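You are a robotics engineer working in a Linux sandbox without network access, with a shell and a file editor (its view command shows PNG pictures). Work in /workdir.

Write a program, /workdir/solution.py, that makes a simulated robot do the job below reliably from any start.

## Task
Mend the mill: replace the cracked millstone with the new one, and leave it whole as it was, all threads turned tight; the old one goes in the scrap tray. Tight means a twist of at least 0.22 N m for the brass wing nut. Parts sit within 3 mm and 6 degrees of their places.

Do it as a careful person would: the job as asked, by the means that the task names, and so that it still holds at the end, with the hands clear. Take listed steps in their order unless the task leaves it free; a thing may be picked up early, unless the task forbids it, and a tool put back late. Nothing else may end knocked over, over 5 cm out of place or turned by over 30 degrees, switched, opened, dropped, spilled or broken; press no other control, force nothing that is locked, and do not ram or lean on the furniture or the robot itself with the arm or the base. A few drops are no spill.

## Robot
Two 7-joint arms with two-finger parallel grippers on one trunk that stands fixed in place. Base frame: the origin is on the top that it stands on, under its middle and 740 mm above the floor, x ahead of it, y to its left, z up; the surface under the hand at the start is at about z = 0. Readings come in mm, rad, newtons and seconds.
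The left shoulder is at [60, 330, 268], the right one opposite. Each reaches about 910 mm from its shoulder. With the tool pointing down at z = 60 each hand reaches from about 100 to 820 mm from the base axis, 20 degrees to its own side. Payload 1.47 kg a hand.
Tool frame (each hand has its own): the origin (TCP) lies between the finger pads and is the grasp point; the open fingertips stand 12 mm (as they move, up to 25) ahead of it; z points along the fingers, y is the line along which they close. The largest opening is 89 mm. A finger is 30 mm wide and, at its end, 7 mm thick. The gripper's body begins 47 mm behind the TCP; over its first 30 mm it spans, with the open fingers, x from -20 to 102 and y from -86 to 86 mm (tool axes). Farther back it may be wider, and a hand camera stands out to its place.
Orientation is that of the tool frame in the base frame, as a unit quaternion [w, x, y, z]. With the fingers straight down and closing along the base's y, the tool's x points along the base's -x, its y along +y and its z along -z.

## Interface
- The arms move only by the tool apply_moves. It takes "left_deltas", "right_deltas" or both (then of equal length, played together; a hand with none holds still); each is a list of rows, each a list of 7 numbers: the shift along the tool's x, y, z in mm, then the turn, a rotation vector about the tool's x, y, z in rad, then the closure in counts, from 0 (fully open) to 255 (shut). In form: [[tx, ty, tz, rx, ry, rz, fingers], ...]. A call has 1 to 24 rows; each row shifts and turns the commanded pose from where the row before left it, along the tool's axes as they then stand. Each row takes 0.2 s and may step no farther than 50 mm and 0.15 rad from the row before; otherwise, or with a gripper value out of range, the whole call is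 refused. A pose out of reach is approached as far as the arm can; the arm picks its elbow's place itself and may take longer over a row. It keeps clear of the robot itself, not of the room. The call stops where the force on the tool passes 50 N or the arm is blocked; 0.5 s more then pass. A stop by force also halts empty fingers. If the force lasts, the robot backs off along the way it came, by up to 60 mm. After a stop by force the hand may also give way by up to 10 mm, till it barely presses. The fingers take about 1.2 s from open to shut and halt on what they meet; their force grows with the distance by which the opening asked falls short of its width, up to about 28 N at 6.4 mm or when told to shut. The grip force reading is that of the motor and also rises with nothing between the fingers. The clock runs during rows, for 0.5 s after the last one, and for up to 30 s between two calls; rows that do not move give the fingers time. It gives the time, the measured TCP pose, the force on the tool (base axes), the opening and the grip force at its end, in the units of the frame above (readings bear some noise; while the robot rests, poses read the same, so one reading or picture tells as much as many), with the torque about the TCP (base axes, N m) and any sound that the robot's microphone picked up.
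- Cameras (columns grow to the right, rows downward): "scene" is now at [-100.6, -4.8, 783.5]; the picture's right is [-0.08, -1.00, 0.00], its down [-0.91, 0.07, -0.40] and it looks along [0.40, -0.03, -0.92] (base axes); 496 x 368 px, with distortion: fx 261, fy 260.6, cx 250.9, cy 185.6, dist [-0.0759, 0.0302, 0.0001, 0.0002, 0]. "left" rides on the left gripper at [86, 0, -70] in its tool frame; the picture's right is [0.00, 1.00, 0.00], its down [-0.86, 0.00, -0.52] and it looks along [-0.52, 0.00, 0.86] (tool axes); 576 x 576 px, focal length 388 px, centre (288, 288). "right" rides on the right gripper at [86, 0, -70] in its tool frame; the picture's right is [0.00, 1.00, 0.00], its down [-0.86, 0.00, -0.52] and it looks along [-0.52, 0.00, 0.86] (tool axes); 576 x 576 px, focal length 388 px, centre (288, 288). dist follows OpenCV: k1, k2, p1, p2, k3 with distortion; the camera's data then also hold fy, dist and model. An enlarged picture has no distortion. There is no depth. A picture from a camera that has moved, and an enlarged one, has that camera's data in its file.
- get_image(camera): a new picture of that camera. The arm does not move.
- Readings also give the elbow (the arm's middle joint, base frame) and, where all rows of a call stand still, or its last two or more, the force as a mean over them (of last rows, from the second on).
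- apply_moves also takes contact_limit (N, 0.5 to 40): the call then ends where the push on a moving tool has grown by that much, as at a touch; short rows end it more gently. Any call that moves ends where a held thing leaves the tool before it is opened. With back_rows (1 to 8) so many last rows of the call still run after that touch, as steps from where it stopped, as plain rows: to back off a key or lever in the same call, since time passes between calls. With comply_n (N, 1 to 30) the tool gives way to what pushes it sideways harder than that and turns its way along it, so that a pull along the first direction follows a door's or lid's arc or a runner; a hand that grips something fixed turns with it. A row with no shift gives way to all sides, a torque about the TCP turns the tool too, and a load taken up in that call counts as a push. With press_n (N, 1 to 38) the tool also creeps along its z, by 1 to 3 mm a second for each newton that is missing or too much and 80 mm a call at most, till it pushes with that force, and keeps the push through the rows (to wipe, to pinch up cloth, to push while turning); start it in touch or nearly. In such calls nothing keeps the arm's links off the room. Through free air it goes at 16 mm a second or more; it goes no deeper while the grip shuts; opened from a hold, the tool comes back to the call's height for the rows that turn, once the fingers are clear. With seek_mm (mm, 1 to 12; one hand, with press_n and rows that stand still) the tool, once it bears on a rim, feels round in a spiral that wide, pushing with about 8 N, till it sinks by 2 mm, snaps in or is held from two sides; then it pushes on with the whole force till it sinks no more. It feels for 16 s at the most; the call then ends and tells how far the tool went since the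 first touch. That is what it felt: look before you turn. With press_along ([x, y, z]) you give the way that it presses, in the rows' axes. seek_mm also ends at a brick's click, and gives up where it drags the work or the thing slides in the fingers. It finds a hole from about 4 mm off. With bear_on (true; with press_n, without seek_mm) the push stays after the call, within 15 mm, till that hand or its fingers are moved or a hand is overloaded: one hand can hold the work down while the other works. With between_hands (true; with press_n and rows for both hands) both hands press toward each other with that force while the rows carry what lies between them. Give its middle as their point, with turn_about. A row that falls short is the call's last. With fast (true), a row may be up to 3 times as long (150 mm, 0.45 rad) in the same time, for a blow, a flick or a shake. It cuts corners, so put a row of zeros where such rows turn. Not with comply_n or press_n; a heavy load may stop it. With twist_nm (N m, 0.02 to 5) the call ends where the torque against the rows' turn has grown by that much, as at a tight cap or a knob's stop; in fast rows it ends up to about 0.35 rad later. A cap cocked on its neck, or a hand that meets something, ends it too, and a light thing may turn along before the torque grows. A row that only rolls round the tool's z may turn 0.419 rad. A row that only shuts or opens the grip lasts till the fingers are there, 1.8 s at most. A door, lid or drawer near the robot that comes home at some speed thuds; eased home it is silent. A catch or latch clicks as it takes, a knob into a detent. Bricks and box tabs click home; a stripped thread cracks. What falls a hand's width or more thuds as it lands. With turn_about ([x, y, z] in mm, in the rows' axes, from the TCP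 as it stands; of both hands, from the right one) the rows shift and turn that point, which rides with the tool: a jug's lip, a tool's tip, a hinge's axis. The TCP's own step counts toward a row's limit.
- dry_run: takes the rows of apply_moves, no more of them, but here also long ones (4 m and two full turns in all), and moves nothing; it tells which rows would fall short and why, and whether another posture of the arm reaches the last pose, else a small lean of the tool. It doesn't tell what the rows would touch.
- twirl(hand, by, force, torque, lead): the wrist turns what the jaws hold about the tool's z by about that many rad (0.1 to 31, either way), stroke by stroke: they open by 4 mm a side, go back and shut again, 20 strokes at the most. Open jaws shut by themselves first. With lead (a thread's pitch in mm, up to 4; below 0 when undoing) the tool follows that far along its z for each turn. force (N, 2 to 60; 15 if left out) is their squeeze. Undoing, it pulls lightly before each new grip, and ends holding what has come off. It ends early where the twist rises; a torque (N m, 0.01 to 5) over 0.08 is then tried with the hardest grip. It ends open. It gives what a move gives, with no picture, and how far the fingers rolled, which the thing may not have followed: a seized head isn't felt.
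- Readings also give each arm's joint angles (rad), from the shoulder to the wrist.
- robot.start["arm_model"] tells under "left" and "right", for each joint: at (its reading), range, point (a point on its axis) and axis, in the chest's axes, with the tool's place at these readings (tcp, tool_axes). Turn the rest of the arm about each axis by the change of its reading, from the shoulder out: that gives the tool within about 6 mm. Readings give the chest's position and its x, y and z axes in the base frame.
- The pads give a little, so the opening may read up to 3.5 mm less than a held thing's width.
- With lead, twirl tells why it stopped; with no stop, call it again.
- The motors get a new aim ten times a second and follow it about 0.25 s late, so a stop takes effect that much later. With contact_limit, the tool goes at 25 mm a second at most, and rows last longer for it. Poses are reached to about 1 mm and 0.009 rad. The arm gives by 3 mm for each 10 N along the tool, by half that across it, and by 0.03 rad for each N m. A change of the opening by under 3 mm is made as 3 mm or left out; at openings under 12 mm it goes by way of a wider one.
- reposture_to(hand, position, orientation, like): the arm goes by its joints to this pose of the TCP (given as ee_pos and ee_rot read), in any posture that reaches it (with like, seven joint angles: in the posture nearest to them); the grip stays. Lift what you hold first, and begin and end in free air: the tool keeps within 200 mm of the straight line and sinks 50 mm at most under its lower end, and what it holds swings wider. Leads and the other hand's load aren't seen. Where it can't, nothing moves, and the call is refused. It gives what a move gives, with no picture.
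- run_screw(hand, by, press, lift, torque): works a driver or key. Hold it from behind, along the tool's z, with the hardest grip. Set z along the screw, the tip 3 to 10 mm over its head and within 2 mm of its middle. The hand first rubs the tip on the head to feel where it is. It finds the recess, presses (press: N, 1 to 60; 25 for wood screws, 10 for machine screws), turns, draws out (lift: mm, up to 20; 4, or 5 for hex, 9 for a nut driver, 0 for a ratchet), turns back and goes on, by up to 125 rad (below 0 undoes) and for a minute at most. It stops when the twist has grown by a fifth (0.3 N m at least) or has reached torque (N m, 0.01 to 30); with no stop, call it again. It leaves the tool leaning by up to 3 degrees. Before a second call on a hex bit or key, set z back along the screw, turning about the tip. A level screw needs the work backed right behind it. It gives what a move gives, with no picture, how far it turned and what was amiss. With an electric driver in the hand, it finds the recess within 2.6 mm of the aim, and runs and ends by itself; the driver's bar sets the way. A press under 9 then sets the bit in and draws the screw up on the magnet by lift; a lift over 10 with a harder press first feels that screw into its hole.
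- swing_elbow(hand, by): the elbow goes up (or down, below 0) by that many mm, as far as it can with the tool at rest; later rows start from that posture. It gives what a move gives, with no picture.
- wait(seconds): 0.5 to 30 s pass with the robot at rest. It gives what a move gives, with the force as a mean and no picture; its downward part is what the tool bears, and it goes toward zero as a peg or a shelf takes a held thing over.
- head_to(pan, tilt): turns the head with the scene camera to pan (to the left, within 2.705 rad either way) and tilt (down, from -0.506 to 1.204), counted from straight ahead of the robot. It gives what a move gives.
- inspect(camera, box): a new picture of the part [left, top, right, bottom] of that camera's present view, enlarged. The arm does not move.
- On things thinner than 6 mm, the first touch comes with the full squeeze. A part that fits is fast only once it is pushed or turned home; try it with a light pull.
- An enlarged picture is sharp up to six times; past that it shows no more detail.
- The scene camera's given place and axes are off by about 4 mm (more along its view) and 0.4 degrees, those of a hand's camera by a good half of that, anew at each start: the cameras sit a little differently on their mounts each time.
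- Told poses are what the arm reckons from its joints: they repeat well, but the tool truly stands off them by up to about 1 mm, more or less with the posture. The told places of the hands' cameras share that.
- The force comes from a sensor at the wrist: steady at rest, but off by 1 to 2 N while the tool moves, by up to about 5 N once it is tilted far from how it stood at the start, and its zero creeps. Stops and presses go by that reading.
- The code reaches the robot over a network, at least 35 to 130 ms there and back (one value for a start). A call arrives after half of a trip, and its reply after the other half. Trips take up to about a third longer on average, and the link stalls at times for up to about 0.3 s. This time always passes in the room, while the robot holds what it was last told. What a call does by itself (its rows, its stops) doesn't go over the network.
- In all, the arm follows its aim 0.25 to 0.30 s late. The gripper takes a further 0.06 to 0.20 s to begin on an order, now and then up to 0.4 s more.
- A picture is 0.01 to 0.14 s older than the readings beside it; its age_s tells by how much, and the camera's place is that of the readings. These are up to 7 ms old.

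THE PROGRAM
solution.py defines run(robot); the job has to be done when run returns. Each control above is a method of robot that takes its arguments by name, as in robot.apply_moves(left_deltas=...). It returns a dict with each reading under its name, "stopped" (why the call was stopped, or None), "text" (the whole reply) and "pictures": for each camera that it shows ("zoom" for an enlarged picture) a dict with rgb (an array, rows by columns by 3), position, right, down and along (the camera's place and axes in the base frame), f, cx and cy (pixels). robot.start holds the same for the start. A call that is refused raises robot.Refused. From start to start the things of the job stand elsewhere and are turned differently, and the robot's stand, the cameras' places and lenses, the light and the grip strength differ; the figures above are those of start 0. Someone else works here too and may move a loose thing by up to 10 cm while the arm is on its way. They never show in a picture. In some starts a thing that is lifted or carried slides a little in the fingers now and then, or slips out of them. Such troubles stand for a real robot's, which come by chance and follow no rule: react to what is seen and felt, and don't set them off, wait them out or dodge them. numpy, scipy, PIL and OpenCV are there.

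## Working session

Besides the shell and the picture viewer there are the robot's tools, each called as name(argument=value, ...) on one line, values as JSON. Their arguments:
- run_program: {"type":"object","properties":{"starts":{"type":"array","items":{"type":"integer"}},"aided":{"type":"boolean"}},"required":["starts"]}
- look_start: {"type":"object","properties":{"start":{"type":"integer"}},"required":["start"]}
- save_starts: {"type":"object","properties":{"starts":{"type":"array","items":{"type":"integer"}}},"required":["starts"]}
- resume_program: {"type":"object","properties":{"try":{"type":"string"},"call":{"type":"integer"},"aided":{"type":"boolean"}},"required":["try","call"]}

Start 0 reads:
clock: 0.0
left_ee_pos: [336.0, 201.3, 356.8]
left_ee_rot: [0.0, 0.0, 1.0, 0.001]
left_wrist_force: [0.0, 0.0, 0.1]
left_torque: [0.01, 0.0, 0.0]
left_grip_width: 88.8
left_gripper_force: 0.1
left_joint angles: [1.19, -0.696, -0.494, 2.183, -0.311, 1.593, -2.349]
left_elbow: [26.0, 481.1, 522.1]
right_ee_pos: [316.8, -47.0, 417.4]
right_ee_rot: [-0.001, -0.001, 1.0, -0.001]
right_wrist_force: [0.0, 0.0, 0.0]
right_torque: [0.01, 0.0, 0.0]
right_grip_width: 88.8
right_gripper_force: 0.0
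right_joint angles: [0.648, -0.283, 0.148, 1.782, 0.042, 1.641, -2.349]
right_elbow: [29.9, -343.0, 563.9]
chest position: [0.0, 0.1, 268.0]
chest axes: [[1.0, 0.0004, 0.0], [-0.0004, 1.0, 0.0], [0.0, 0.0, 1.0]]
head pan, tilt: [-0.08, 1.157]
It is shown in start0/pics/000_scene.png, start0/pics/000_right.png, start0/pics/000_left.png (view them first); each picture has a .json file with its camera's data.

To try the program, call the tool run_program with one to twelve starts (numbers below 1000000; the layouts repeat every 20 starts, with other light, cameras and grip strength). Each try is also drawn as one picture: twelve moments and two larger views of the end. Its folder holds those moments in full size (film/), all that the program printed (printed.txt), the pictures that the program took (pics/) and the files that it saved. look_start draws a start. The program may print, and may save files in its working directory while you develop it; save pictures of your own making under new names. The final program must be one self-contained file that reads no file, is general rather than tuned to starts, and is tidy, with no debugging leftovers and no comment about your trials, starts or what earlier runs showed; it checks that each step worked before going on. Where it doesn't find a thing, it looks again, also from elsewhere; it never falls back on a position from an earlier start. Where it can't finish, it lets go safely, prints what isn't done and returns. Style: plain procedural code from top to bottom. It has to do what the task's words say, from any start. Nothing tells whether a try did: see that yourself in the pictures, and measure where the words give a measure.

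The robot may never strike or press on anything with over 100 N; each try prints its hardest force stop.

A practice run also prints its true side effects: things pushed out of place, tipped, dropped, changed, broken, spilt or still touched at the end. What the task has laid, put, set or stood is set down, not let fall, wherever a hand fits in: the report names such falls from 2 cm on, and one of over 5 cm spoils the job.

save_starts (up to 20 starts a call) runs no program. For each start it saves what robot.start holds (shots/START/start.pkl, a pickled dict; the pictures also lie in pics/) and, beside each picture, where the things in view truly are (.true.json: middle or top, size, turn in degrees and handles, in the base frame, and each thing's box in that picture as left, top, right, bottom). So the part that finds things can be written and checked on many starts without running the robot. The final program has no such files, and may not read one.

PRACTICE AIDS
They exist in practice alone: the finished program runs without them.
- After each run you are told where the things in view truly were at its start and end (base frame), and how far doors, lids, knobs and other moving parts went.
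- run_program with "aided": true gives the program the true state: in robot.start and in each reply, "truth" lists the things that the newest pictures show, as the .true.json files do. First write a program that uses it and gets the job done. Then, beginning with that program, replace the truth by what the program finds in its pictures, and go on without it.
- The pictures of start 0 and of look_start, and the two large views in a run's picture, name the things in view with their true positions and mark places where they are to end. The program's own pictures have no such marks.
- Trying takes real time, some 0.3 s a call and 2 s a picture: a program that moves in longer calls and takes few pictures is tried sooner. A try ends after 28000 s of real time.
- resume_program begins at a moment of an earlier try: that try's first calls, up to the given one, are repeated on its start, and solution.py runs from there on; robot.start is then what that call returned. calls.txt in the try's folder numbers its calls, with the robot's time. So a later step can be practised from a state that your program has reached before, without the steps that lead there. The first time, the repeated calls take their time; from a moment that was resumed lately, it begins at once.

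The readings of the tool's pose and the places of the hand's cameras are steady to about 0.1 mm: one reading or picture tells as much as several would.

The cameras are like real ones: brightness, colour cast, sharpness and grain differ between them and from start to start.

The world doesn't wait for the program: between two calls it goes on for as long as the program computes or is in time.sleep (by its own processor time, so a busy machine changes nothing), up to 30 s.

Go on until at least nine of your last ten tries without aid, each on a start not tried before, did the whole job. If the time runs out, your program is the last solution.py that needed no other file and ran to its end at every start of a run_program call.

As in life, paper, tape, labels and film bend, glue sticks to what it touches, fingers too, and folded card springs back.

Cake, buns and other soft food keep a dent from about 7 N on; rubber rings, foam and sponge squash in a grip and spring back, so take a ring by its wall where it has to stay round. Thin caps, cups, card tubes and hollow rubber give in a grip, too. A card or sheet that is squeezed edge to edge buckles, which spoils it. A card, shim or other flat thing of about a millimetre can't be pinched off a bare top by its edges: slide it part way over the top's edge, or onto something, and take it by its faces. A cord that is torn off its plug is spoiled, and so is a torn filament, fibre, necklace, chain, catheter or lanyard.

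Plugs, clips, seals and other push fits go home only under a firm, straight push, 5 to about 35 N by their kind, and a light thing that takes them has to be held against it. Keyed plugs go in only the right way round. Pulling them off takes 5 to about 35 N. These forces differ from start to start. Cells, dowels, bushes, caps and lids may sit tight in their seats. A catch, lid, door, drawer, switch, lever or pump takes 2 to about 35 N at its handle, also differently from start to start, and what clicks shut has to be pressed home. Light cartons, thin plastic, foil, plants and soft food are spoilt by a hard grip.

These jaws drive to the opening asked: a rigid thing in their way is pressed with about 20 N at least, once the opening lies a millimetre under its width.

```bash
cd /workdir; ls -laR . | head -50; cat start0/pics/*.json; nproc; free -g; python3 -V
```

```text
.:
total 16
drwxr-xr-x  4 agent agent 4096 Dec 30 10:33 .
drwxr-xr-x 22 root  root  4096 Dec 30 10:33 ..
drwxr-xr-x  2 agent agent 4096 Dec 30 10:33 pics
drwxr-xr-x  3 agent agent 4096 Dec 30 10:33 start0

./pics:
total 8
drwxr-xr-x 2 agent agent 4096 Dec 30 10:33 .
drwxr-xr-x 4 agent agent 4096 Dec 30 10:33 ..

./start0:
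total 12
drwxr-xr-x 3 agent agent 4096 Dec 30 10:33 .
drwxr-xr-x 4 agent agent 4096 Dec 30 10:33 ..
drwxr-xr-x 2 agent agent 4096 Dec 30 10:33 pics

./start0/pics:
total 1236
drwxr-xr-x 2 agent agent   4096 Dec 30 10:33 .
drwxr-xr-x 3 agent agent   4096 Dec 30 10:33 ..
-rw-r--r-- 1 agent agent    192 Jan  1  1970 000_left.json
-rw-r--r-- 1 agent agent 494044 Jan  1  1970 000_left.png
-rw-r--r-- 1 agent agent    194 Jan  1  1970 000_right.json
-rw-r--r-- 1 agent agent 512538 Jan  1  1970 000_right.png
-rw-r--r-- 1 agent agent    273 Jan  1  1970 000_scene.json
-rw-r--r-- 1 agent agent 231679 Jan  1  1970 000_scene.png
{"position": [249.6, 201.9, 425.1], "right": [0.0002, 1.0, 0.0009], "down": [0.8555, -0.0007, 0.5178], "along": [0.5178, 0.0007, -0.8555], "f": 388.3, "cx": 288.0, "cy": 288.0, "age_s": 0.125}{"position": [231.1, -48.0, 487.6], "right": [-0.0001, 1.0, -0.0011], "down": [0.8568, 0.0006, 0.5157], "along": [0.5157, -0.0009, -0.8568], "f": 388.3, "cx": 288.0, "cy": 288.0, "age_s": 0.113}{"position": [-100.6, -4.8, 783.5], "right": [-0.0796, -0.9968, 0.0], "down": [-0.9129, 0.0729, -0.4016], "along": [0.4004, -0.032, -0.9158], "f": 261.0, "cx": 250.9, "cy": 185.6, "fy": 260.6, "dist": [-0.0759, 0.0302, 0.0001, 0.0002, 0], "model": "radial", "age_s": 0.134}2
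               total        used        free      shared  buff/cache   available
Mem:               3           0           3           0           0           3
Swap:              0           0           0
Python 3.13.15
```

View /workdir/start0/pics/000_scene.png

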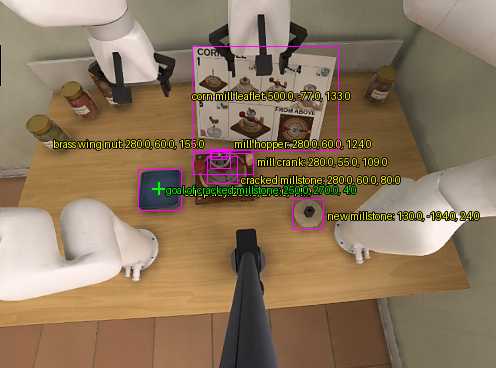

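View /workdir/start0/pics/000_right.png

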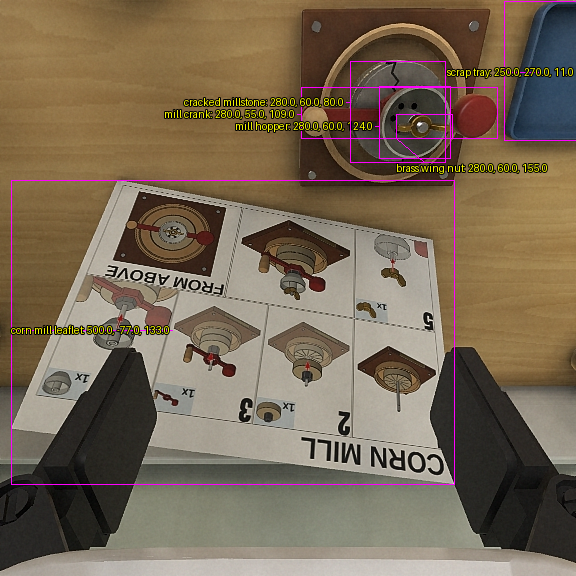

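View /workdir/start0/pics/000_left.png

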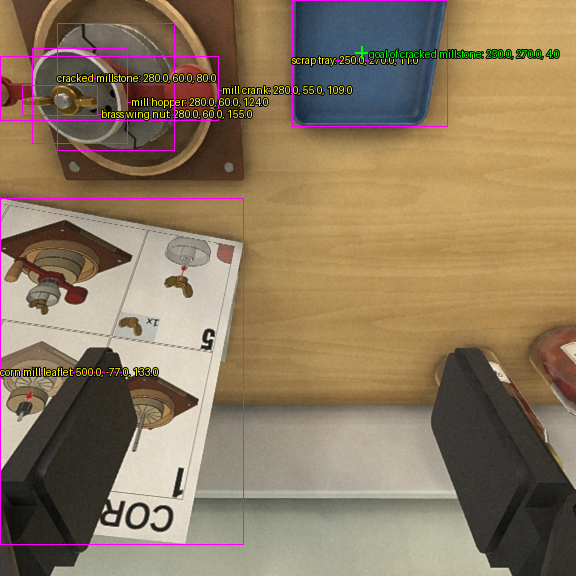

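save_starts(starts=[0,1,2,3,4,5,6,7,8,9,10,11,12,13,14,15,16,17,18,19])

```text
shots/0: start.pkl, pics/000_scene.true.json, pics/000_right.true.json, pics/000_left.true.json
shots/1: start.pkl, pics/000_scene.true.json, pics/000_right.true.json, pics/000_left.true.json
shots/2: start.pkl, pics/000_scene.true.json, pics/000_right.true.json, pics/000_left.true.json
shots/3: start.pkl, pics/000_scene.true.json, pics/000_right.true.json, pics/000_left.true.json
shots/4: start.pkl, pics/000_scene.true.json, pics/000_right.true.json, pics/000_left.true.json
shots/5: start.pkl, pics/000_scene.true.json, pics/000_right.true.json, pics/000_left.true.json
shots/6: start.pkl, pics/000_scene.true.json, pics/000_right.true.json, pics/000_left.true.json
shots/7: start.pkl, pics/000_scene.true.json, pics/000_right.true.json, pics/000_left.true.json
shots/8: start.pkl, pics/000_scene.true.json, pics/000_right.true.json, pics/000_left.true.json
shots/9: start.pkl, pics/000_scene.true.json, pics/000_right.true.json, pics/000_left.true.json
shots/10: start.pkl, pics/000_scene.true.json, pics/000_right.true.json, pics/000_left.true.json
shots/11: start.pkl, pics/000_scene.true.json, pics/000_right.true.json, pics/000_left.true.json
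shots/12: start.pkl, pics/000_scene.true.json, pics/000_right.true.json, pics/000_left.true.json
shots/13: start.pkl, pics/000_scene.true.json, pics/000_right.true.json, pics/000_left.true.json
shots/14: start.pkl, pics/000_scene.true.json, pics/000_right.true.json, pics/000_left.true.json
shots/15: start.pkl, pics/000_scene.true.json, pics/000_right.true.json, pics/000_left.true.json
shots/16: start.pkl, pics/000_scene.true.json, pics/000_right.true.json, pics/000_left.true.json
shots/17: start.pkl, pics/000_scene.true.json, pics/000_right.true.json, pics/000_left.true.json
shots/18: start.pkl, pics/000_scene.true.json, pics/000_right.true.json, pics/000_left.true.json
shots/19: start.pkl, pics/000_scene.true.json, pics/000_right.true.json, pics/000_left.true.json
```

```bash
cd /workdir; ls -R shots | head -40
```

```text
shots:
0
1
10
11
12
13
14
15
16
17
18
19
2
3
4
5
6
7
8
9

shots/0:
pics
start.pkl

shots/0/pics:
000_left.json
000_left.png
000_left.true.json
000_right.json
000_right.png
000_right.true.json
000_scene.json
000_scene.png
000_scene.true.json

shots/1:
pics
start.pkl
```

```bash
cd /workdir; cat shots/0/pics/000_scene.true.json; echo; python3 -c "
import pickle,pprint
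s=pickle.load(open('shots/0/start.pkl','rb'))
for k,v in s.items():
    if k=='pictures':
        for c,p in v.items(): print(c,{a:(b if a!='rgb' else b.shape) for a,b in p.items()})
    else: print(k, v)
"; python3 -c "import cv2,scipy,numpy;print(cv2.__version__,scipy.__version__,numpy.__version__)"; pip list 2>/dev/null
```

```text
{"time_s": 0.0, "things": [{"name": "new millstone", "centre": [130.0, -194.0, 24.0], "size": [90.0, 90.0, 48.0], "yaw": 179.0, "tilt": 0, "foot_top_z": [0.0, 48.0], "box": [292, 199, 323, 229]}, {"name": "mill crank", "centre": [280.0, 55.0, 109.0], "size": [182.0, 48.0, 58.0], "yaw": -90.0, "tilt": 0, "foot_top_z": [80.0, 138.0], "box": [193, 153, 253, 174]}, {"name": "mill hopper", "centre": [280.0, 60.0, 124.0], "size": [56.0, 53.0, 40.0], "yaw": -90.0, "tilt": 0, "foot_top_z": [104.0, 144.0], "box": [210, 149, 230, 168]}, {"name": "brass wing nut", "centre": [280.0, 60.0, 155.0], "size": [42.0, 17.0, 23.0], "yaw": -90.0, "tilt": 0, "foot_top_z": [144.0, 167.0], "box": [211, 151, 226, 159]}, {"name": "cracked millstone", "centre": [280.0, 60.0, 80.0], "size": [90.0, 90.0, 48.0], "yaw": -90.0, "tilt": 0, "foot_top_z": [56.0, 104.0], "box": [207, 156, 237, 183]}, {"name": "scrap tray", "top": [250.0, 270.0, 4.0], "size": [122.0, 122.0], "yaw": -90.0}, {"name": "scrap tray", "centre": [250.0, 270.0, 11.0], "size": [130.0, 130.0, 22.0], "yaw": -90.0, "tilt": 0, "foot_top_z": [0.0, 22.0], "box": [138, 169, 181, 210]}, {"name": "corn mill leaflet", "centre": [500.0, -77.0, 133.0], "size": [420.0, 193.0, 265.0], "yaw": -101.0, "tilt": 0, "foot_top_z": [0.0, 265.0], "box": [192, 46, 338, 150]}]}
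stopped None
text clock: 0.0
left_ee_pos: [336.0, 201.3, 356.8]
left_ee_rot: [0.0, 0.0, 1.0, 0.001]
left_wrist_force: [0.0, 0.0, 0.1]
left_torque: [0.01, 0.0, 0.0]
left_grip_width: 88.8
left_gripper_force: 0.1
left_joint angles: [1.19, -0.696, -0.494, 2.183, -0.311, 1.593, -2.349]
left_elbow: [26.0, 481.1, 522.1]
right_ee_pos: [316.8, -47.0, 417.4]
right_ee_rot: [-0.001, -0.001, 1.0, -0.001]
right_wrist_force: [0.0, 0.0, 0.0]
right_torque: [0.01, 0.0, 0.0]
right_grip_width: 88.8
right_gripper_force: 0.0
right_joint angles: [0.648, -0.283, 0.148, 1.782, 0.042, 1.641, -2.349]
right_elbow: [29.9, -343.0, 563.9]
chest position: [0.0, 0.1, 268.0]
chest axes: [[1.0, 0.0004, 0.0], [-0.0004, 1.0, 0.0], [0.0, 0.0, 1.0]]
head pan, tilt: [-0.08, 1.157]
clock 0.0
left_ee_pos [336.0, 201.3, 356.8]
left_ee_rot [0.0, 0.0, 1.0, 0.001]
left_wrist_force [0.0, 0.0, 0.1]
left_torque [0.01, 0.0, 0.0]
left_grip_width 88.8
left_gripper_force 0.1
left_joint angles [1.19, -0.696, -0.494, 2.183, -0.311, 1.593, -2.349]
left_elbow [26.0, 481.1, 522.1]
right_ee_pos [316.8, -47.0, 417.4]
right_ee_rot [-0.001, -0.001, 1.0, -0.001]
right_wrist_force [0.0, 0.0, 0.0]
right_torque [0.01, 0.0, 0.0]
right_grip_width 88.8
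right_gripper_force 0.0
right_joint angles [0.648, -0.283, 0.148, 1.782, 0.042, 1.641, -2.349]
right_elbow [29.9, -343.0, 563.9]
chest position [0.0, 0.1, 268.0]
chest axes [[1.0, 0.0004, 0.0], [-0.0004, 1.0, 0.0], [0.0, 0.0, 1.0]]
head pan, tilt [-0.08, 1.157]
scene {'position': array([-100.6,   -4.8,  783.5]), 'right': array([-0.0796, -0.9968,  0.    ]), 'down': array([-0.9129,  0.0729, -0.4016]), 'along': array([ 0.4004, -0.032 , -0.9158]), 'f': 261.0, 'cx': 250.9, 'cy': 185.6, 'fy': 260.6, 'dist': array([-0.0759,  0.0302,  0.0001,  0.0002,  0.    ]), 'model': 'radial', 'age_s': 0.134, 'rgb': (368, 496, 3)}
right {'position': array([231.1, -48. , 487.6]), 'right': array([-1.0e-04,  1.0e+00, -1.1e-03]), 'down': array([8.568e-01, 6.000e-04, 5.157e-01]), 'along': array([ 0.5157, -0.0009, -0.8568]), 'f': 388.3, 'cx': 288.0, 'cy': 288.0, 'age_s': 0.113, 'rgb': (576, 576, 3)}
left {'position': array([249.6, 201.9, 425.1]), 'right': array([2.e-04, 1.e+00, 9.e-04]), 'down': array([ 8.555e-01, -7.000e-04,  5.178e-01]), 'along': array([ 5.178e-01,  7.000e-04, -8.555e-01]), 'f': 388.3, 'cx': 288.0, 'cy': 288.0, 'age_s': 0.125, 'rgb': (576, 576, 3)}
arm_model {'left': {'at': [1.19084, -0.69656, -0.49428, 2.18271, -0.31049, 1.59279, -2.34939], 'range': [[-3.05433, 3.05433], [-2.02458, 2.05949], [-3.05433, 3.05433], [-0.05236, 3.15905], [-3.05433, 3.05433], [-1.65806, 3.10669], [-3.05433, 3.05433]], 'point': [[60.0, 330.0, 0.0], [60.0, 330.0, 0.0], [-9.7, 504.6, 224.8], [26.6, 480.9, 254.4], [282.8, 254.9, 335.7], [282.8, 254.9, 335.7], [336.2, 200.9, 238.6]], 'axis': [[0.0, 0.0, -1.0], [0.9287, 0.3709, 0.0], [0.2379, -0.5958, -0.7671], [0.6826, 0.6644, -0.3044], [-0.7023, 0.7115, -0.0217], [0.7117, 0.7025, 0.0012], [-0.0006, -0.001, 1.0]], 'slides': [False, False, False, False, False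, False, False], 'tcp': [336.3, 201.1, 88.8], 'tool_axes': [[-1.0, -0.0003, -0.0006], [-0.0003, 1.0, 0.001], [0.0006, 0.001, -1.0]]}, 'right': {'at': [0.64734, -0.28274, 0.14853, 1.7825, 0.04189, 1.64061, -2.34939], 'range': [[-3.05433, 3.05433], [-2.02458, 2.05949], [-3.05433, 3.05433], [-0.05236, 3.15905], [-3.05433, 3.05433], [-1.65806, 3.10669], [-3.05433, 3.05433]], 'point': [[60.0, -330.0, 0.0], [60.0, -330.0, 0.0], [-5.2, -379.3, 281.4], [29.9, -343.0, 295.9], [263.7, -101.1, 396.4], [263.7, -101.1, 396.4], [316.9, -47.0, 299.3]], 'axis': [[0.0, 0.0, 1.0], [-0.603, 0.7977, 0.0], [-0.2226, -0.1683, 0.9603], [-0.7098, 0.7032, -0.0413], [0.7002, 0.7108, 0.0679], [-0.7124, 0.7018, 0.0004], [-0.0016, -0.001, -1.0]], 'slides': [False, False, False, False, False, False, False], 'tcp': [316.6, -47.2, 149.5], 'tool_axes': [[-1.0, -0.0007, 0.0016], [-0.0007, 1.0, -0.001], [-0.0016, -0.001, -1.0]]}}
4.12.0 1.16.1 2.3.5
```

```bash
cd /workdir; python3 -c "
import json
for i in range(20):
    d={}
    for c in ['scene','left','right']:
        t=json.load(open(f'shots/{i}/pics/000_{c}.true.json'))
        t=t if isinstance(t,list) else t.get('things',t)
        for o in t: d[o['name']]=o
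    print(i)
    for k,o in d.items(): print('   ',{a:b for a,b in o.items() if a not in('box',)})
" | cut -c1-260 | head -80
python3 -c "
from PIL import Image
W=Image.new('RGB',(496*4,368*3))
for i in range(12): W.paste(Image.open(f'shots/{i}/pics/000_scene.png'),((i%4)*496,(i//4)*368))
W.save('m1.png')
W=Image.new('RGB',(496*4,368*2))
for i in range(8): W.paste(Image.open(f'shots/{i+12}/pics/000_scene.png'),((i%4)*496,(i//4)*368))
W.save('m2.png')
"
```

```text
0
    {'name': 'new millstone', 'centre': [130.0, -194.0, 24.0], 'size': [90.0, 90.0, 48.0], 'yaw': 179.0, 'tilt': 0, 'foot_top_z': [0.0, 48.0]}
    {'name': 'mill crank', 'centre': [280.0, 55.0, 109.0], 'size': [182.0, 48.0, 58.0], 'yaw': -90.0, 'tilt': 0, 'foot_top_z': [80.0, 138.0]}
    {'name': 'mill hopper', 'centre': [280.0, 60.0, 124.0], 'size': [56.0, 53.0, 40.0], 'yaw': -90.0, 'tilt': 0, 'foot_top_z': [104.0, 144.0]}
    {'name': 'brass wing nut', 'centre': [280.0, 60.0, 155.0], 'size': [42.0, 17.0, 23.0], 'yaw': -90.0, 'tilt': 0, 'foot_top_z': [144.0, 167.0]}
    {'name': 'cracked millstone', 'centre': [280.0, 60.0, 80.0], 'size': [90.0, 90.0, 48.0], 'yaw': -90.0, 'tilt': 0, 'foot_top_z': [56.0, 104.0]}
    {'name': 'scrap tray', 'centre': [250.0, 270.0, 11.0], 'size': [130.0, 130.0, 22.0], 'yaw': -90.0, 'tilt': 0, 'foot_top_z': [0.0, 22.0]}
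    {'name': 'corn mill leaflet', 'centre': [500.0, -77.0, 133.0], 'size': [420.0, 193.0, 265.0], 'yaw': -101.0, 'tilt': 0, 'foot_top_z': [0.0, 265.0]}
1
    {'name': 'new millstone', 'centre': [217.0, -197.0, 24.0], 'size': [90.0, 90.0, 48.0], 'yaw': -64.0, 'tilt': 0, 'foot_top_z': [0.0, 48.0]}
    {'name': 'mill crank', 'centre': [330.0, 5.0, 109.0], 'size': [182.0, 48.0, 58.0], 'yaw': -90.0, 'tilt': 0, 'foot_top_z': [80.0, 138.0]}
    {'name': 'mill hopper', 'centre': [330.0, 10.0, 124.0], 'size': [56.0, 53.0, 40.0], 'yaw': -90.0, 'tilt': 0, 'foot_top_z': [104.0, 144.0]}
    {'name': 'brass wing nut', 'centre': [330.0, 10.0, 155.0], 'size': [42.0, 17.0, 23.0], 'yaw': -90.0, 'tilt': 0, 'foot_top_z': [144.0, 167.0]}
    {'name': 'cracked millstone', 'centre': [330.0, 10.0, 80.0], 'size': [90.0, 90.0, 48.0], 'yaw': -90.0, 'tilt': 0, 'foot_top_z': [56.0, 104.0]}
    {'name': 'scrap tray', 'centre': [300.0, 220.0, 11.0], 'size': [130.0, 130.0, 22.0], 'yaw': -90.0, 'tilt': 0, 'foot_top_z': [0.0, 22.0]}
    {'name': 'corn mill leaflet', 'centre': [560.0, -304.0, 133.0], 'size': [420.0, 193.0, 265.0], 'yaw': -82.0, 'tilt': 0, 'foot_top_z': [0.0, 265.0]}
2
    {'name': 'new millstone', 'centre': [331.0, -303.0, 24.0], 'size': [90.0, 90.0, 48.0], 'yaw': -38.0, 'tilt': 0, 'foot_top_z': [0.0, 48.0]}
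    {'name': 'mill crank', 'centre': [330.0, -45.0, 109.0], 'size': [182.0, 48.0, 58.0], 'yaw': -90.0, 'tilt': 0, 'foot_top_z': [80.0, 138.0]}
    {'name': 'mill hopper', 'centre': [330.0, -40.0, 124.0], 'size': [56.0, 53.0, 40.0], 'yaw': -90.0, 'tilt': 0, 'foot_top_z': [104.0, 144.0]}
    {'name': 'brass wing nut', 'centre': [330.0, -40.0, 155.0], 'size': [42.0, 17.0, 23.0], 'yaw': -90.0, 'tilt': 0, 'foot_top_z': [144.0, 167.0]}
    {'name': 'cracked millstone', 'centre': [330.0, -40.0, 80.0], 'size': [90.0, 90.0, 48.0], 'yaw': -90.0, 'tilt': 0, 'foot_top_z': [56.0, 104.0]}
    {'name': 'scrap tray', 'centre': [300.0, 170.0, 11.0], 'size': [130.0, 130.0, 22.0], 'yaw': -90.0, 'tilt': 0, 'foot_top_z': [0.0, 22.0]}
    {'name': 'corn mill leaflet', 'centre': [577.0, -253.0, 133.0], 'size': [420.0, 193.0, 265.0], 'yaw': -100.0, 'tilt': 0, 'foot_top_z': [0.0, 265.0]}
3
    {'name': 'new millstone', 'centre': [435.0, -110.0, 24.0], 'size': [90.0, 90.0, 48.0], 'yaw': -159.0, 'tilt': 0, 'foot_top_z': [0.0, 48.0]}
    {'name': 'mill crank', 'centre': [330.0, 55.0, 109.0], 'size': [182.0, 48.0, 58.0], 'yaw': -90.0, 'tilt': 0, 'foot_top_z': [80.0, 138.0]}
    {'name': 'mill hopper', 'centre': [330.0, 60.0, 124.0], 'size': [56.0, 53.0, 40.0], 'yaw': -90.0, 'tilt': 0, 'foot_top_z': [104.0, 144.0]}
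    {'name': 'brass wing nut', 'centre': [330.0, 60.0, 155.0], 'size': [42.0, 17.0, 23.0], 'yaw': -90.0, 'tilt': 0, 'foot_top_z': [144.0, 167.0]}
    {'name': 'cracked millstone', 'centre': [330.0, 60.0, 80.0], 'size': [90.0, 90.0, 48.0], 'yaw': -90.0, 'tilt': 0, 'foot_top_z': [56.0, 104.0]}
    {'name': 'scrap tray', 'centre': [300.0, 270.0, 11.0], 'size': [130.0, 130.0, 22.0], 'yaw': -90.0, 'tilt': 0, 'foot_top_z': [0.0, 22.0]}
    {'name': 'corn mill leaflet', 'centre': [637.0, -221.0, 133.0], 'size': [420.0, 193.0, 265.0], 'yaw': -91.0, 'tilt': 0, 'foot_top_z': [0.0, 265.0]}
4
    {'name': 'new millstone', 'centre': [120.0, -153.0, 24.0], 'size': [90.0, 90.0, 48.0], 'yaw': 51.0, 'tilt': 0, 'foot_top_z': [0.0, 48.0]}
    {'name': 'mill crank', 'centre': [330.0, 55.0, 109.0], 'size': [182.0, 48.0, 58.0], 'yaw': -90.0, 'tilt': 0, 'foot_top_z': [80.0, 138.0]}
    {'name': 'mill hopper', 'centre': [330.0, 60.0, 124.0], 'size': [56.0, 53.0, 40.0], 'yaw': -90.0, 'tilt': 0, 'foot_top_z': [104.0, 144.0]}
    {'name': 'brass wing nut', 'centre': [330.0, 60.0, 155.0], 'size': [42.0, 17.0, 23.0], 'yaw': -90.0, 'tilt': 0, 'foot_top_z': [144.0, 167.0]}
    {'name': 'cracked millstone', 'centre': [330.0, 60.0, 80.0], 'size': [90.0, 90.0, 48.0], 'yaw': -90.0, 'tilt': 0, 'foot_top_z': [56.0, 104.0]}
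    {'name': 'scrap tray', 'centre': [300.0, 270.0, 11.0], 'size': [130.0, 130.0, 22.0], 'yaw': -90.0, 'tilt': 0, 'foot_top_z': [0.0, 22.0]}
    {'name': 'corn mill leaflet', 'centre': [629.0, -147.0, 133.0], 'size': [420.0, 193.0, 265.0], 'yaw': -90.0, 'tilt': 0, 'foot_top_z': [0.0, 265.0]}
5
    {'name': 'new millstone', 'centre': [296.0, -345.0, 24.0], 'size': [90.0, 90.0, 48.0], 'yaw': -82.0, 'tilt': 0, 'foot_top_z': [0.0, 48.0]}
    {'name': 'mill crank', 'centre': [330.0, -95.0, 109.0], 'size': [182.0, 48.0, 58.0], 'yaw': -90.0, 'tilt': 0, 'foot_top_z': [80.0, 138.0]}
    {'name': 'mill hopper', 'centre': [330.0, -90.0, 124.0], 'size': [56.0, 53.0, 40.0], 'yaw': -90.0, 'tilt': 0, 'foot_top_z': [104.0, 144.0]}
    {'name': 'brass wing nut', 'centre': [330.0, -90.0, 155.0], 'size': [42.0, 17.0, 23.0], 'yaw': -90.0, 'tilt': 0, 'foot_top_z': [144.0, 167.0]}
    {'name': 'cracked millstone', 'centre': [330.0, -90.0, 80.0], 'size': [90.0, 90.0, 48.0], 'yaw': -90.0, 'tilt': 0, 'foot_top_z': [56.0, 104.0]}
    {'name': 'scrap tray', 'centre': [300.0, 120.0, 11.0], 'size': [130.0, 130.0, 22.0], 'yaw': -90.0, 'tilt': 0, 'foot_top_z': [0.0, 22.0]}
    {'name': 'corn mill leaflet', 'centre': [562.0, -402.0, 133.0], 'size': [420.0, 193.0, 265.0], 'yaw': -100.0, 'tilt': 0, 'foot_top_z': [0.0, 265.0]}
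6
    {'name': 'new millstone', 'centre': [60.0, -151.0, 24.0], 'size': [90.0, 90.0, 48.0], 'yaw': -64.0, 'tilt': 0, 'foot_top_z': [0.0, 48.0]}
    {'name': 'mill crank', 'centre': [230.0, -95.0, 109.0], 'size': [182.0, 48.0, 58.0], 'yaw': -90.0, 'tilt': 0, 'foot_top_z': [80.0, 138.0]}
    {'name': 'mill hopper', 'centre': [230.0, -90.0, 124.0], 'size': [56.0, 53.0, 40.0], 'yaw': -90.0, 'tilt': 0, 'foot_top_z': [104.0, 144.0]}
    {'name': 'brass wing nut', 'centre': [230.0, -90.0, 155.0], 'size': [42.0, 17.0, 23.0], 'yaw': -90.0, 'tilt': 0, 'foot_top_z': [144.0, 167.0]}
    {'name': 'cracked millstone', 'centre': [230.0, -90.0, 80.0], 'size': [90.0, 90.0, 48.0], 'yaw': -90.0, 'tilt': 0, 'foot_top_z': [56.0, 104.0]}
    {'name': 'scrap tray', 'centre': [200.0, 120.0, 11.0], 'size': [130.0, 130.0, 22.0], 'yaw': -90.0, 'tilt': 0, 'foot_top_z': [0.0, 22.0]}
    {'name': 'corn mill leaflet', 'centre': [448.0, -326.0, 133.0], 'size': [420.0, 193.0, 265.0], 'yaw': -88.0, 'tilt': 0, 'foot_top_z': [0.0, 265.0]}
7
    {'name': 'new millstone', 'centre': [345.0, -196.0, 24.0], 'size': [90.0, 90.0, 48.0], 'yaw': 8.0, 'tilt': 0, 'foot_top_z': [0.0, 48.0]}
    {'name': 'mill crank', 'centre': [330.0, 5.0, 109.0], 'size': [182.0, 48.0, 58.0], 'yaw': -90.0, 'tilt': 0, 'foot_top_z': [80.0, 138.0]}
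    {'name': 'mill hopper', 'centre': [330.0, 10.0, 124.0], 'size': [56.0, 53.0, 40.0], 'yaw': -90.0, 'tilt': 0, 'foot_top_z': [104.0, 144.0]}
    {'name': 'brass wing nut', 'centre': [330.0, 10.0, 155.0], 'size': [42.0, 17.0, 23.0], 'yaw': -90.0, 'tilt': 0, 'foot_top_z': [144.0, 167.0]}
    {'name': 'cracked millstone', 'centre': [330.0, 10.0, 80.0], 'size': [90.0, 90.0, 48.0], 'yaw': -90.0, 'tilt': 0, 'foot_top_z': [56.0, 104.0]}
    {'name': 'scrap tray', 'centre': [300.0, 220.0, 11.0], 'size': [130.0, 130.0, 22.0], 'yaw': -90.0, 'tilt': 0, 'foot_top_z': [0.0, 22.0]}
    {'name': 'corn mill leaflet', 'centre': [610.0, -275.0, 133.0], 'size': [420.0, 193.0, 265.0], 'yaw': -105.0, 'tilt': 0, 'foot_top_z': [0.0, 265.0]}
    {'name': 'canning jar', 'centre': [700.0, 410.0, 84.0], 'size': [90.0, 90.0, 168.0], 'yaw': -76.0, 'tilt': 0, 'foot_top_z': [0.0, 168.0]}
8
    {'name': 'new millstone', 'centre': [217.0, -140.0, 24.0], 'size': [90.0, 90.0, 48.0], 'yaw': -99.0, 'tilt': 0, 'foot_top_z': [0.0, 48.0]}
    {'name': 'mill crank', 'centre': [280.0, 55.0, 109.0], 'size': [182.0, 48.0, 58.0], 'yaw': -90.0, 'tilt': 0, 'foot_top_z': [80.0, 138.0]}
    {'name': 'mill hopper', 'centre': [280.0, 60.0, 124.0], 'size': [56.0, 53.0, 40.0], 'yaw': -90.0, 'tilt': 0, 'foot_top_z': [104.0, 144.0]}
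    {'name': 'brass wing nut', 'centre': [280.0, 60.0, 155.0], 'size': [42.0, 17.0, 23.0], 'yaw': -90.0, 'tilt': 0, 'foot_top_z': [144.0, 167.0]}
    {'name': 'cracked millstone', 'centre': [280.0, 60.0, 80.0], 'size': [90.0, 90.0, 48.0], 'yaw': -90.0, 'tilt': 0, 'foot_top_z': [56.0, 104.0]}
    {'name': 'scrap tray', 'centre': [250.0, 270.0, 11.0], 'size': [130.0, 130.0, 22.0], 'yaw': -90.0, 'tilt': 0, 'foot_top_z': [0.0, 22.0]}
    {'name': 'corn mill leaflet', 'centre': [524.0, -51.0, 133.0], 'size': [420.0, 193.0, 265.0], 'yaw': -79.0, 'tilt': 0, 'foot_top_z': [0.0, 265.0]}
    {'name': 'canning jar', 'centre': [650.0, 460.0, 84.0], 'size': [90.0, 90.0, 168.0], 'yaw': -76.0, 'tilt': 0, 'foot_top_z': [0.0, 168.0]}
9
    {'name': 'new millstone', 'centre': [81.0, -127.0, 24.0], 'size': [90.0, 90.0, 48.0], 'yaw': -10.0, 'tilt': 0, 'foot_top_z': [0.0, 48.0]}
    {'name': 'mill crank', 'centre': [330.0, 5.0, 109.0], 'size': [182.0, 48.0, 58.0], 'yaw': -90.0, 'tilt': 0, 'foot_top_z': [80.0, 138.0]}
    {'name': 'mill hopper', 'centre': [330.0, 10.0, 124.0], 'size': [56.0, 53.0, 40.0], 'yaw': -90.0, 'tilt': 0, 'foot_top_z': [104.0, 144.0]}
    {'name': 'brass wing nut', 'centre': [330.0, 10.0, 155.0], 'size': [42.0, 17.0, 23.0], 'yaw': -90.0, 'tilt': 0, 'foot_top_z': [144.0, 167.0]}
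    {'name': 'cracked millstone', 'centre': [330.0, 10.0, 80.0], 'size': [90.0, 90.0, 48.0], 'yaw': -90.0, 'tilt': 0, 'foot_top_z': [56.0, 104.0]}
```

```bash
cd /workdir; python3 -c "
import json,pickle
for i in range(20):
    d={}
    for c in ['scene','left','right']:
        t=json.load(open(f'shots/{i}/pics/000_{c}.true.json'))['things']
        for o in t: d[o['name']]=o
    s=pickle.load(open(f'shots/{i}/start.pkl','rb'))
    f=lambda k:(d[k]['centre'][:2],d[k]['yaw']) if k in d else None
    print(i,'mill',f('mill hopper'),'cr',f('mill crank')[1],'new',f('new millstone'),'tray',f('scrap tray'),'leaf',f('corn mill leaflet'),[k for k in d if k not in ('mill hopper','mill crank','new millstone','scrap tray','corn mill leaflet','brass wing nut','cracked millstone')])
    print('     ',s['left_ee_pos'],s['right_ee_pos'],s['head pan, tilt'],s['pictures']['scene']['position'],s['pictures']['scene']['f'],s['pictures']['left']['f'],s['chest position'])
"
```

```text
0 mill ([280.0, 60.0], -90.0) cr -90.0 new ([130.0, -194.0], 179.0) tray ([250.0, 270.0], -90.0) leaf ([500.0, -77.0], -101.0) []
      [336.0, 201.3, 356.8] [316.8, -47.0, 417.4] [-0.08, 1.157] [-100.6   -4.8  783.5] 261.0 388.3 [0.0, 0.1, 268.0]
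1 mill ([330.0, 10.0], -90.0) cr -90.0 new ([217.0, -197.0], -64.0) tray ([300.0, 220.0], -90.0) leaf ([560.0, -304.0], -82.0) []
      [362.8, 146.2, 372.7] [376.9, -108.2, 444.5] [0.072, 1.103] [-96.7   4.6 786.9] 204.3 388.3 [0.0, -0.1, 268.0]
2 mill ([330.0, -40.0], -90.0) cr -90.0 new ([331.0, -303.0], -38.0) tray ([300.0, 170.0], -90.0) leaf ([577.0, -253.0], -100.0) []
      [385.8, 68.3, 344.9] [325.4, -217.4, 358.1] [-0.063, 1.054] [-93.3  -4.2 790.1] 219.4 388.3 [0.3, -0.0, 268.1]
3 mill ([330.0, 60.0], -90.0) cr -90.0 new ([435.0, -110.0], -159.0) tray ([300.0, 270.0], -90.0) leaf ([637.0, -221.0], -91.0) []
      [326.7, 216.9, 401.9] [377.2, -105.4, 371.8] [0.309, 1.047] [-95.9  20.4 790.5] 209.3 388.3 [-0.0, -0.1, 268.1]
4 mill ([330.0, 60.0], -90.0) cr -90.0 new ([120.0, -153.0], 51.0) tray ([300.0, 270.0], -90.0) leaf ([629.0, -147.0], -90.0) []
      [341.3, 190.8, 385.7] [459.5, -55.7, 348.5] [0.225, 1.201] [-105.1   12.5  781. ] 261.0 388.3 [0.1, -0.1, 268.0]
5 mill ([330.0, -90.0], -90.0) cr -90.0 new ([296.0, -345.0], -82.0) tray ([300.0, 120.0], -90.0) leaf ([562.0, -402.0], -100.0) []
      [317.6, 45.1, 411.7] [324.0, -331.1, 370.7] [-0.243, 1.068] [-96.  -15.8 789.1] 236.3 388.3 [-0.0, -0.0, 268.2]
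6 mill ([230.0, -90.0], -90.0) cr -90.0 new ([60.0, -151.0], -64.0) tray ([200.0, 120.0], -90.0) leaf ([448.0, -326.0], -88.0) []
      [319.4, 27.0, 399.1] [295.9, -257.2, 427.6] [-0.274, 1.211] [-106.6  -15.1  780.4] 217.5 388.3 [-0.1, 0.1, 268.1]
7 mill ([330.0, 10.0], -90.0) cr -90.0 new ([345.0, -196.0], 8.0) tray ([300.0, 220.0], -90.0) leaf ([610.0, -275.0], -105.0) ['canning jar']
      [408.9, 216.7, 364.5] [359.5, -155.9, 397.7] [0.173, 1.049] [-93.8  11.5 790.4] 201.5 388.3 [0.2, -0.0, 268.0]
8 mill ([280.0, 60.0], -90.0) cr -90.0 new ([217.0, -140.0], -99.0) tray ([250.0, 270.0], -90.0) leaf ([524.0, -51.0], -79.0) ['canning jar']
      [376.5, 269.3, 361.5] [462.0, -32.5, 361.9] [0.297, 1.164] [-103.4   17.3  783.1] 201.6 388.3 [0.1, 0.1, 267.9]
9 mill ([330.0, 10.0], -90.0) cr -90.0 new ([81.0, -127.0], -10.0) tray ([300.0, 220.0], -90.0) leaf ([644.0, -275.0], -92.0) []
      [416.9, 200.9, 416.4] [372.7, -120.8, 366.8] [0.199, 1.192] [-104.2   11.2  781.4] 227.9 388.3 [-0.1, -0.2, 267.9]Traceback (most recent call last):
  File "<string>", line 10, in <module>
    print(i,'mill',f('mill hopper'),'cr',f('mill crank')[1],'new',f('new millstone'),'tray',f('scrap tray'),'leaf',f('corn mill leaflet'),[k for k in d if k not in ('mill hopper','mill crank','new millstone','scrap tray','corn mill leaflet','brass wing nut','cracked millstone')])
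                                                                                            ~^^^^^^^^^^^^^^
  File "<string>", line 9, in <lambda>
    f=lambda k:(d[k]['centre'][:2],d[k]['yaw']) if k in d else None
                ~~~~^^^^^^^^^^
KeyError: 'centre'
```

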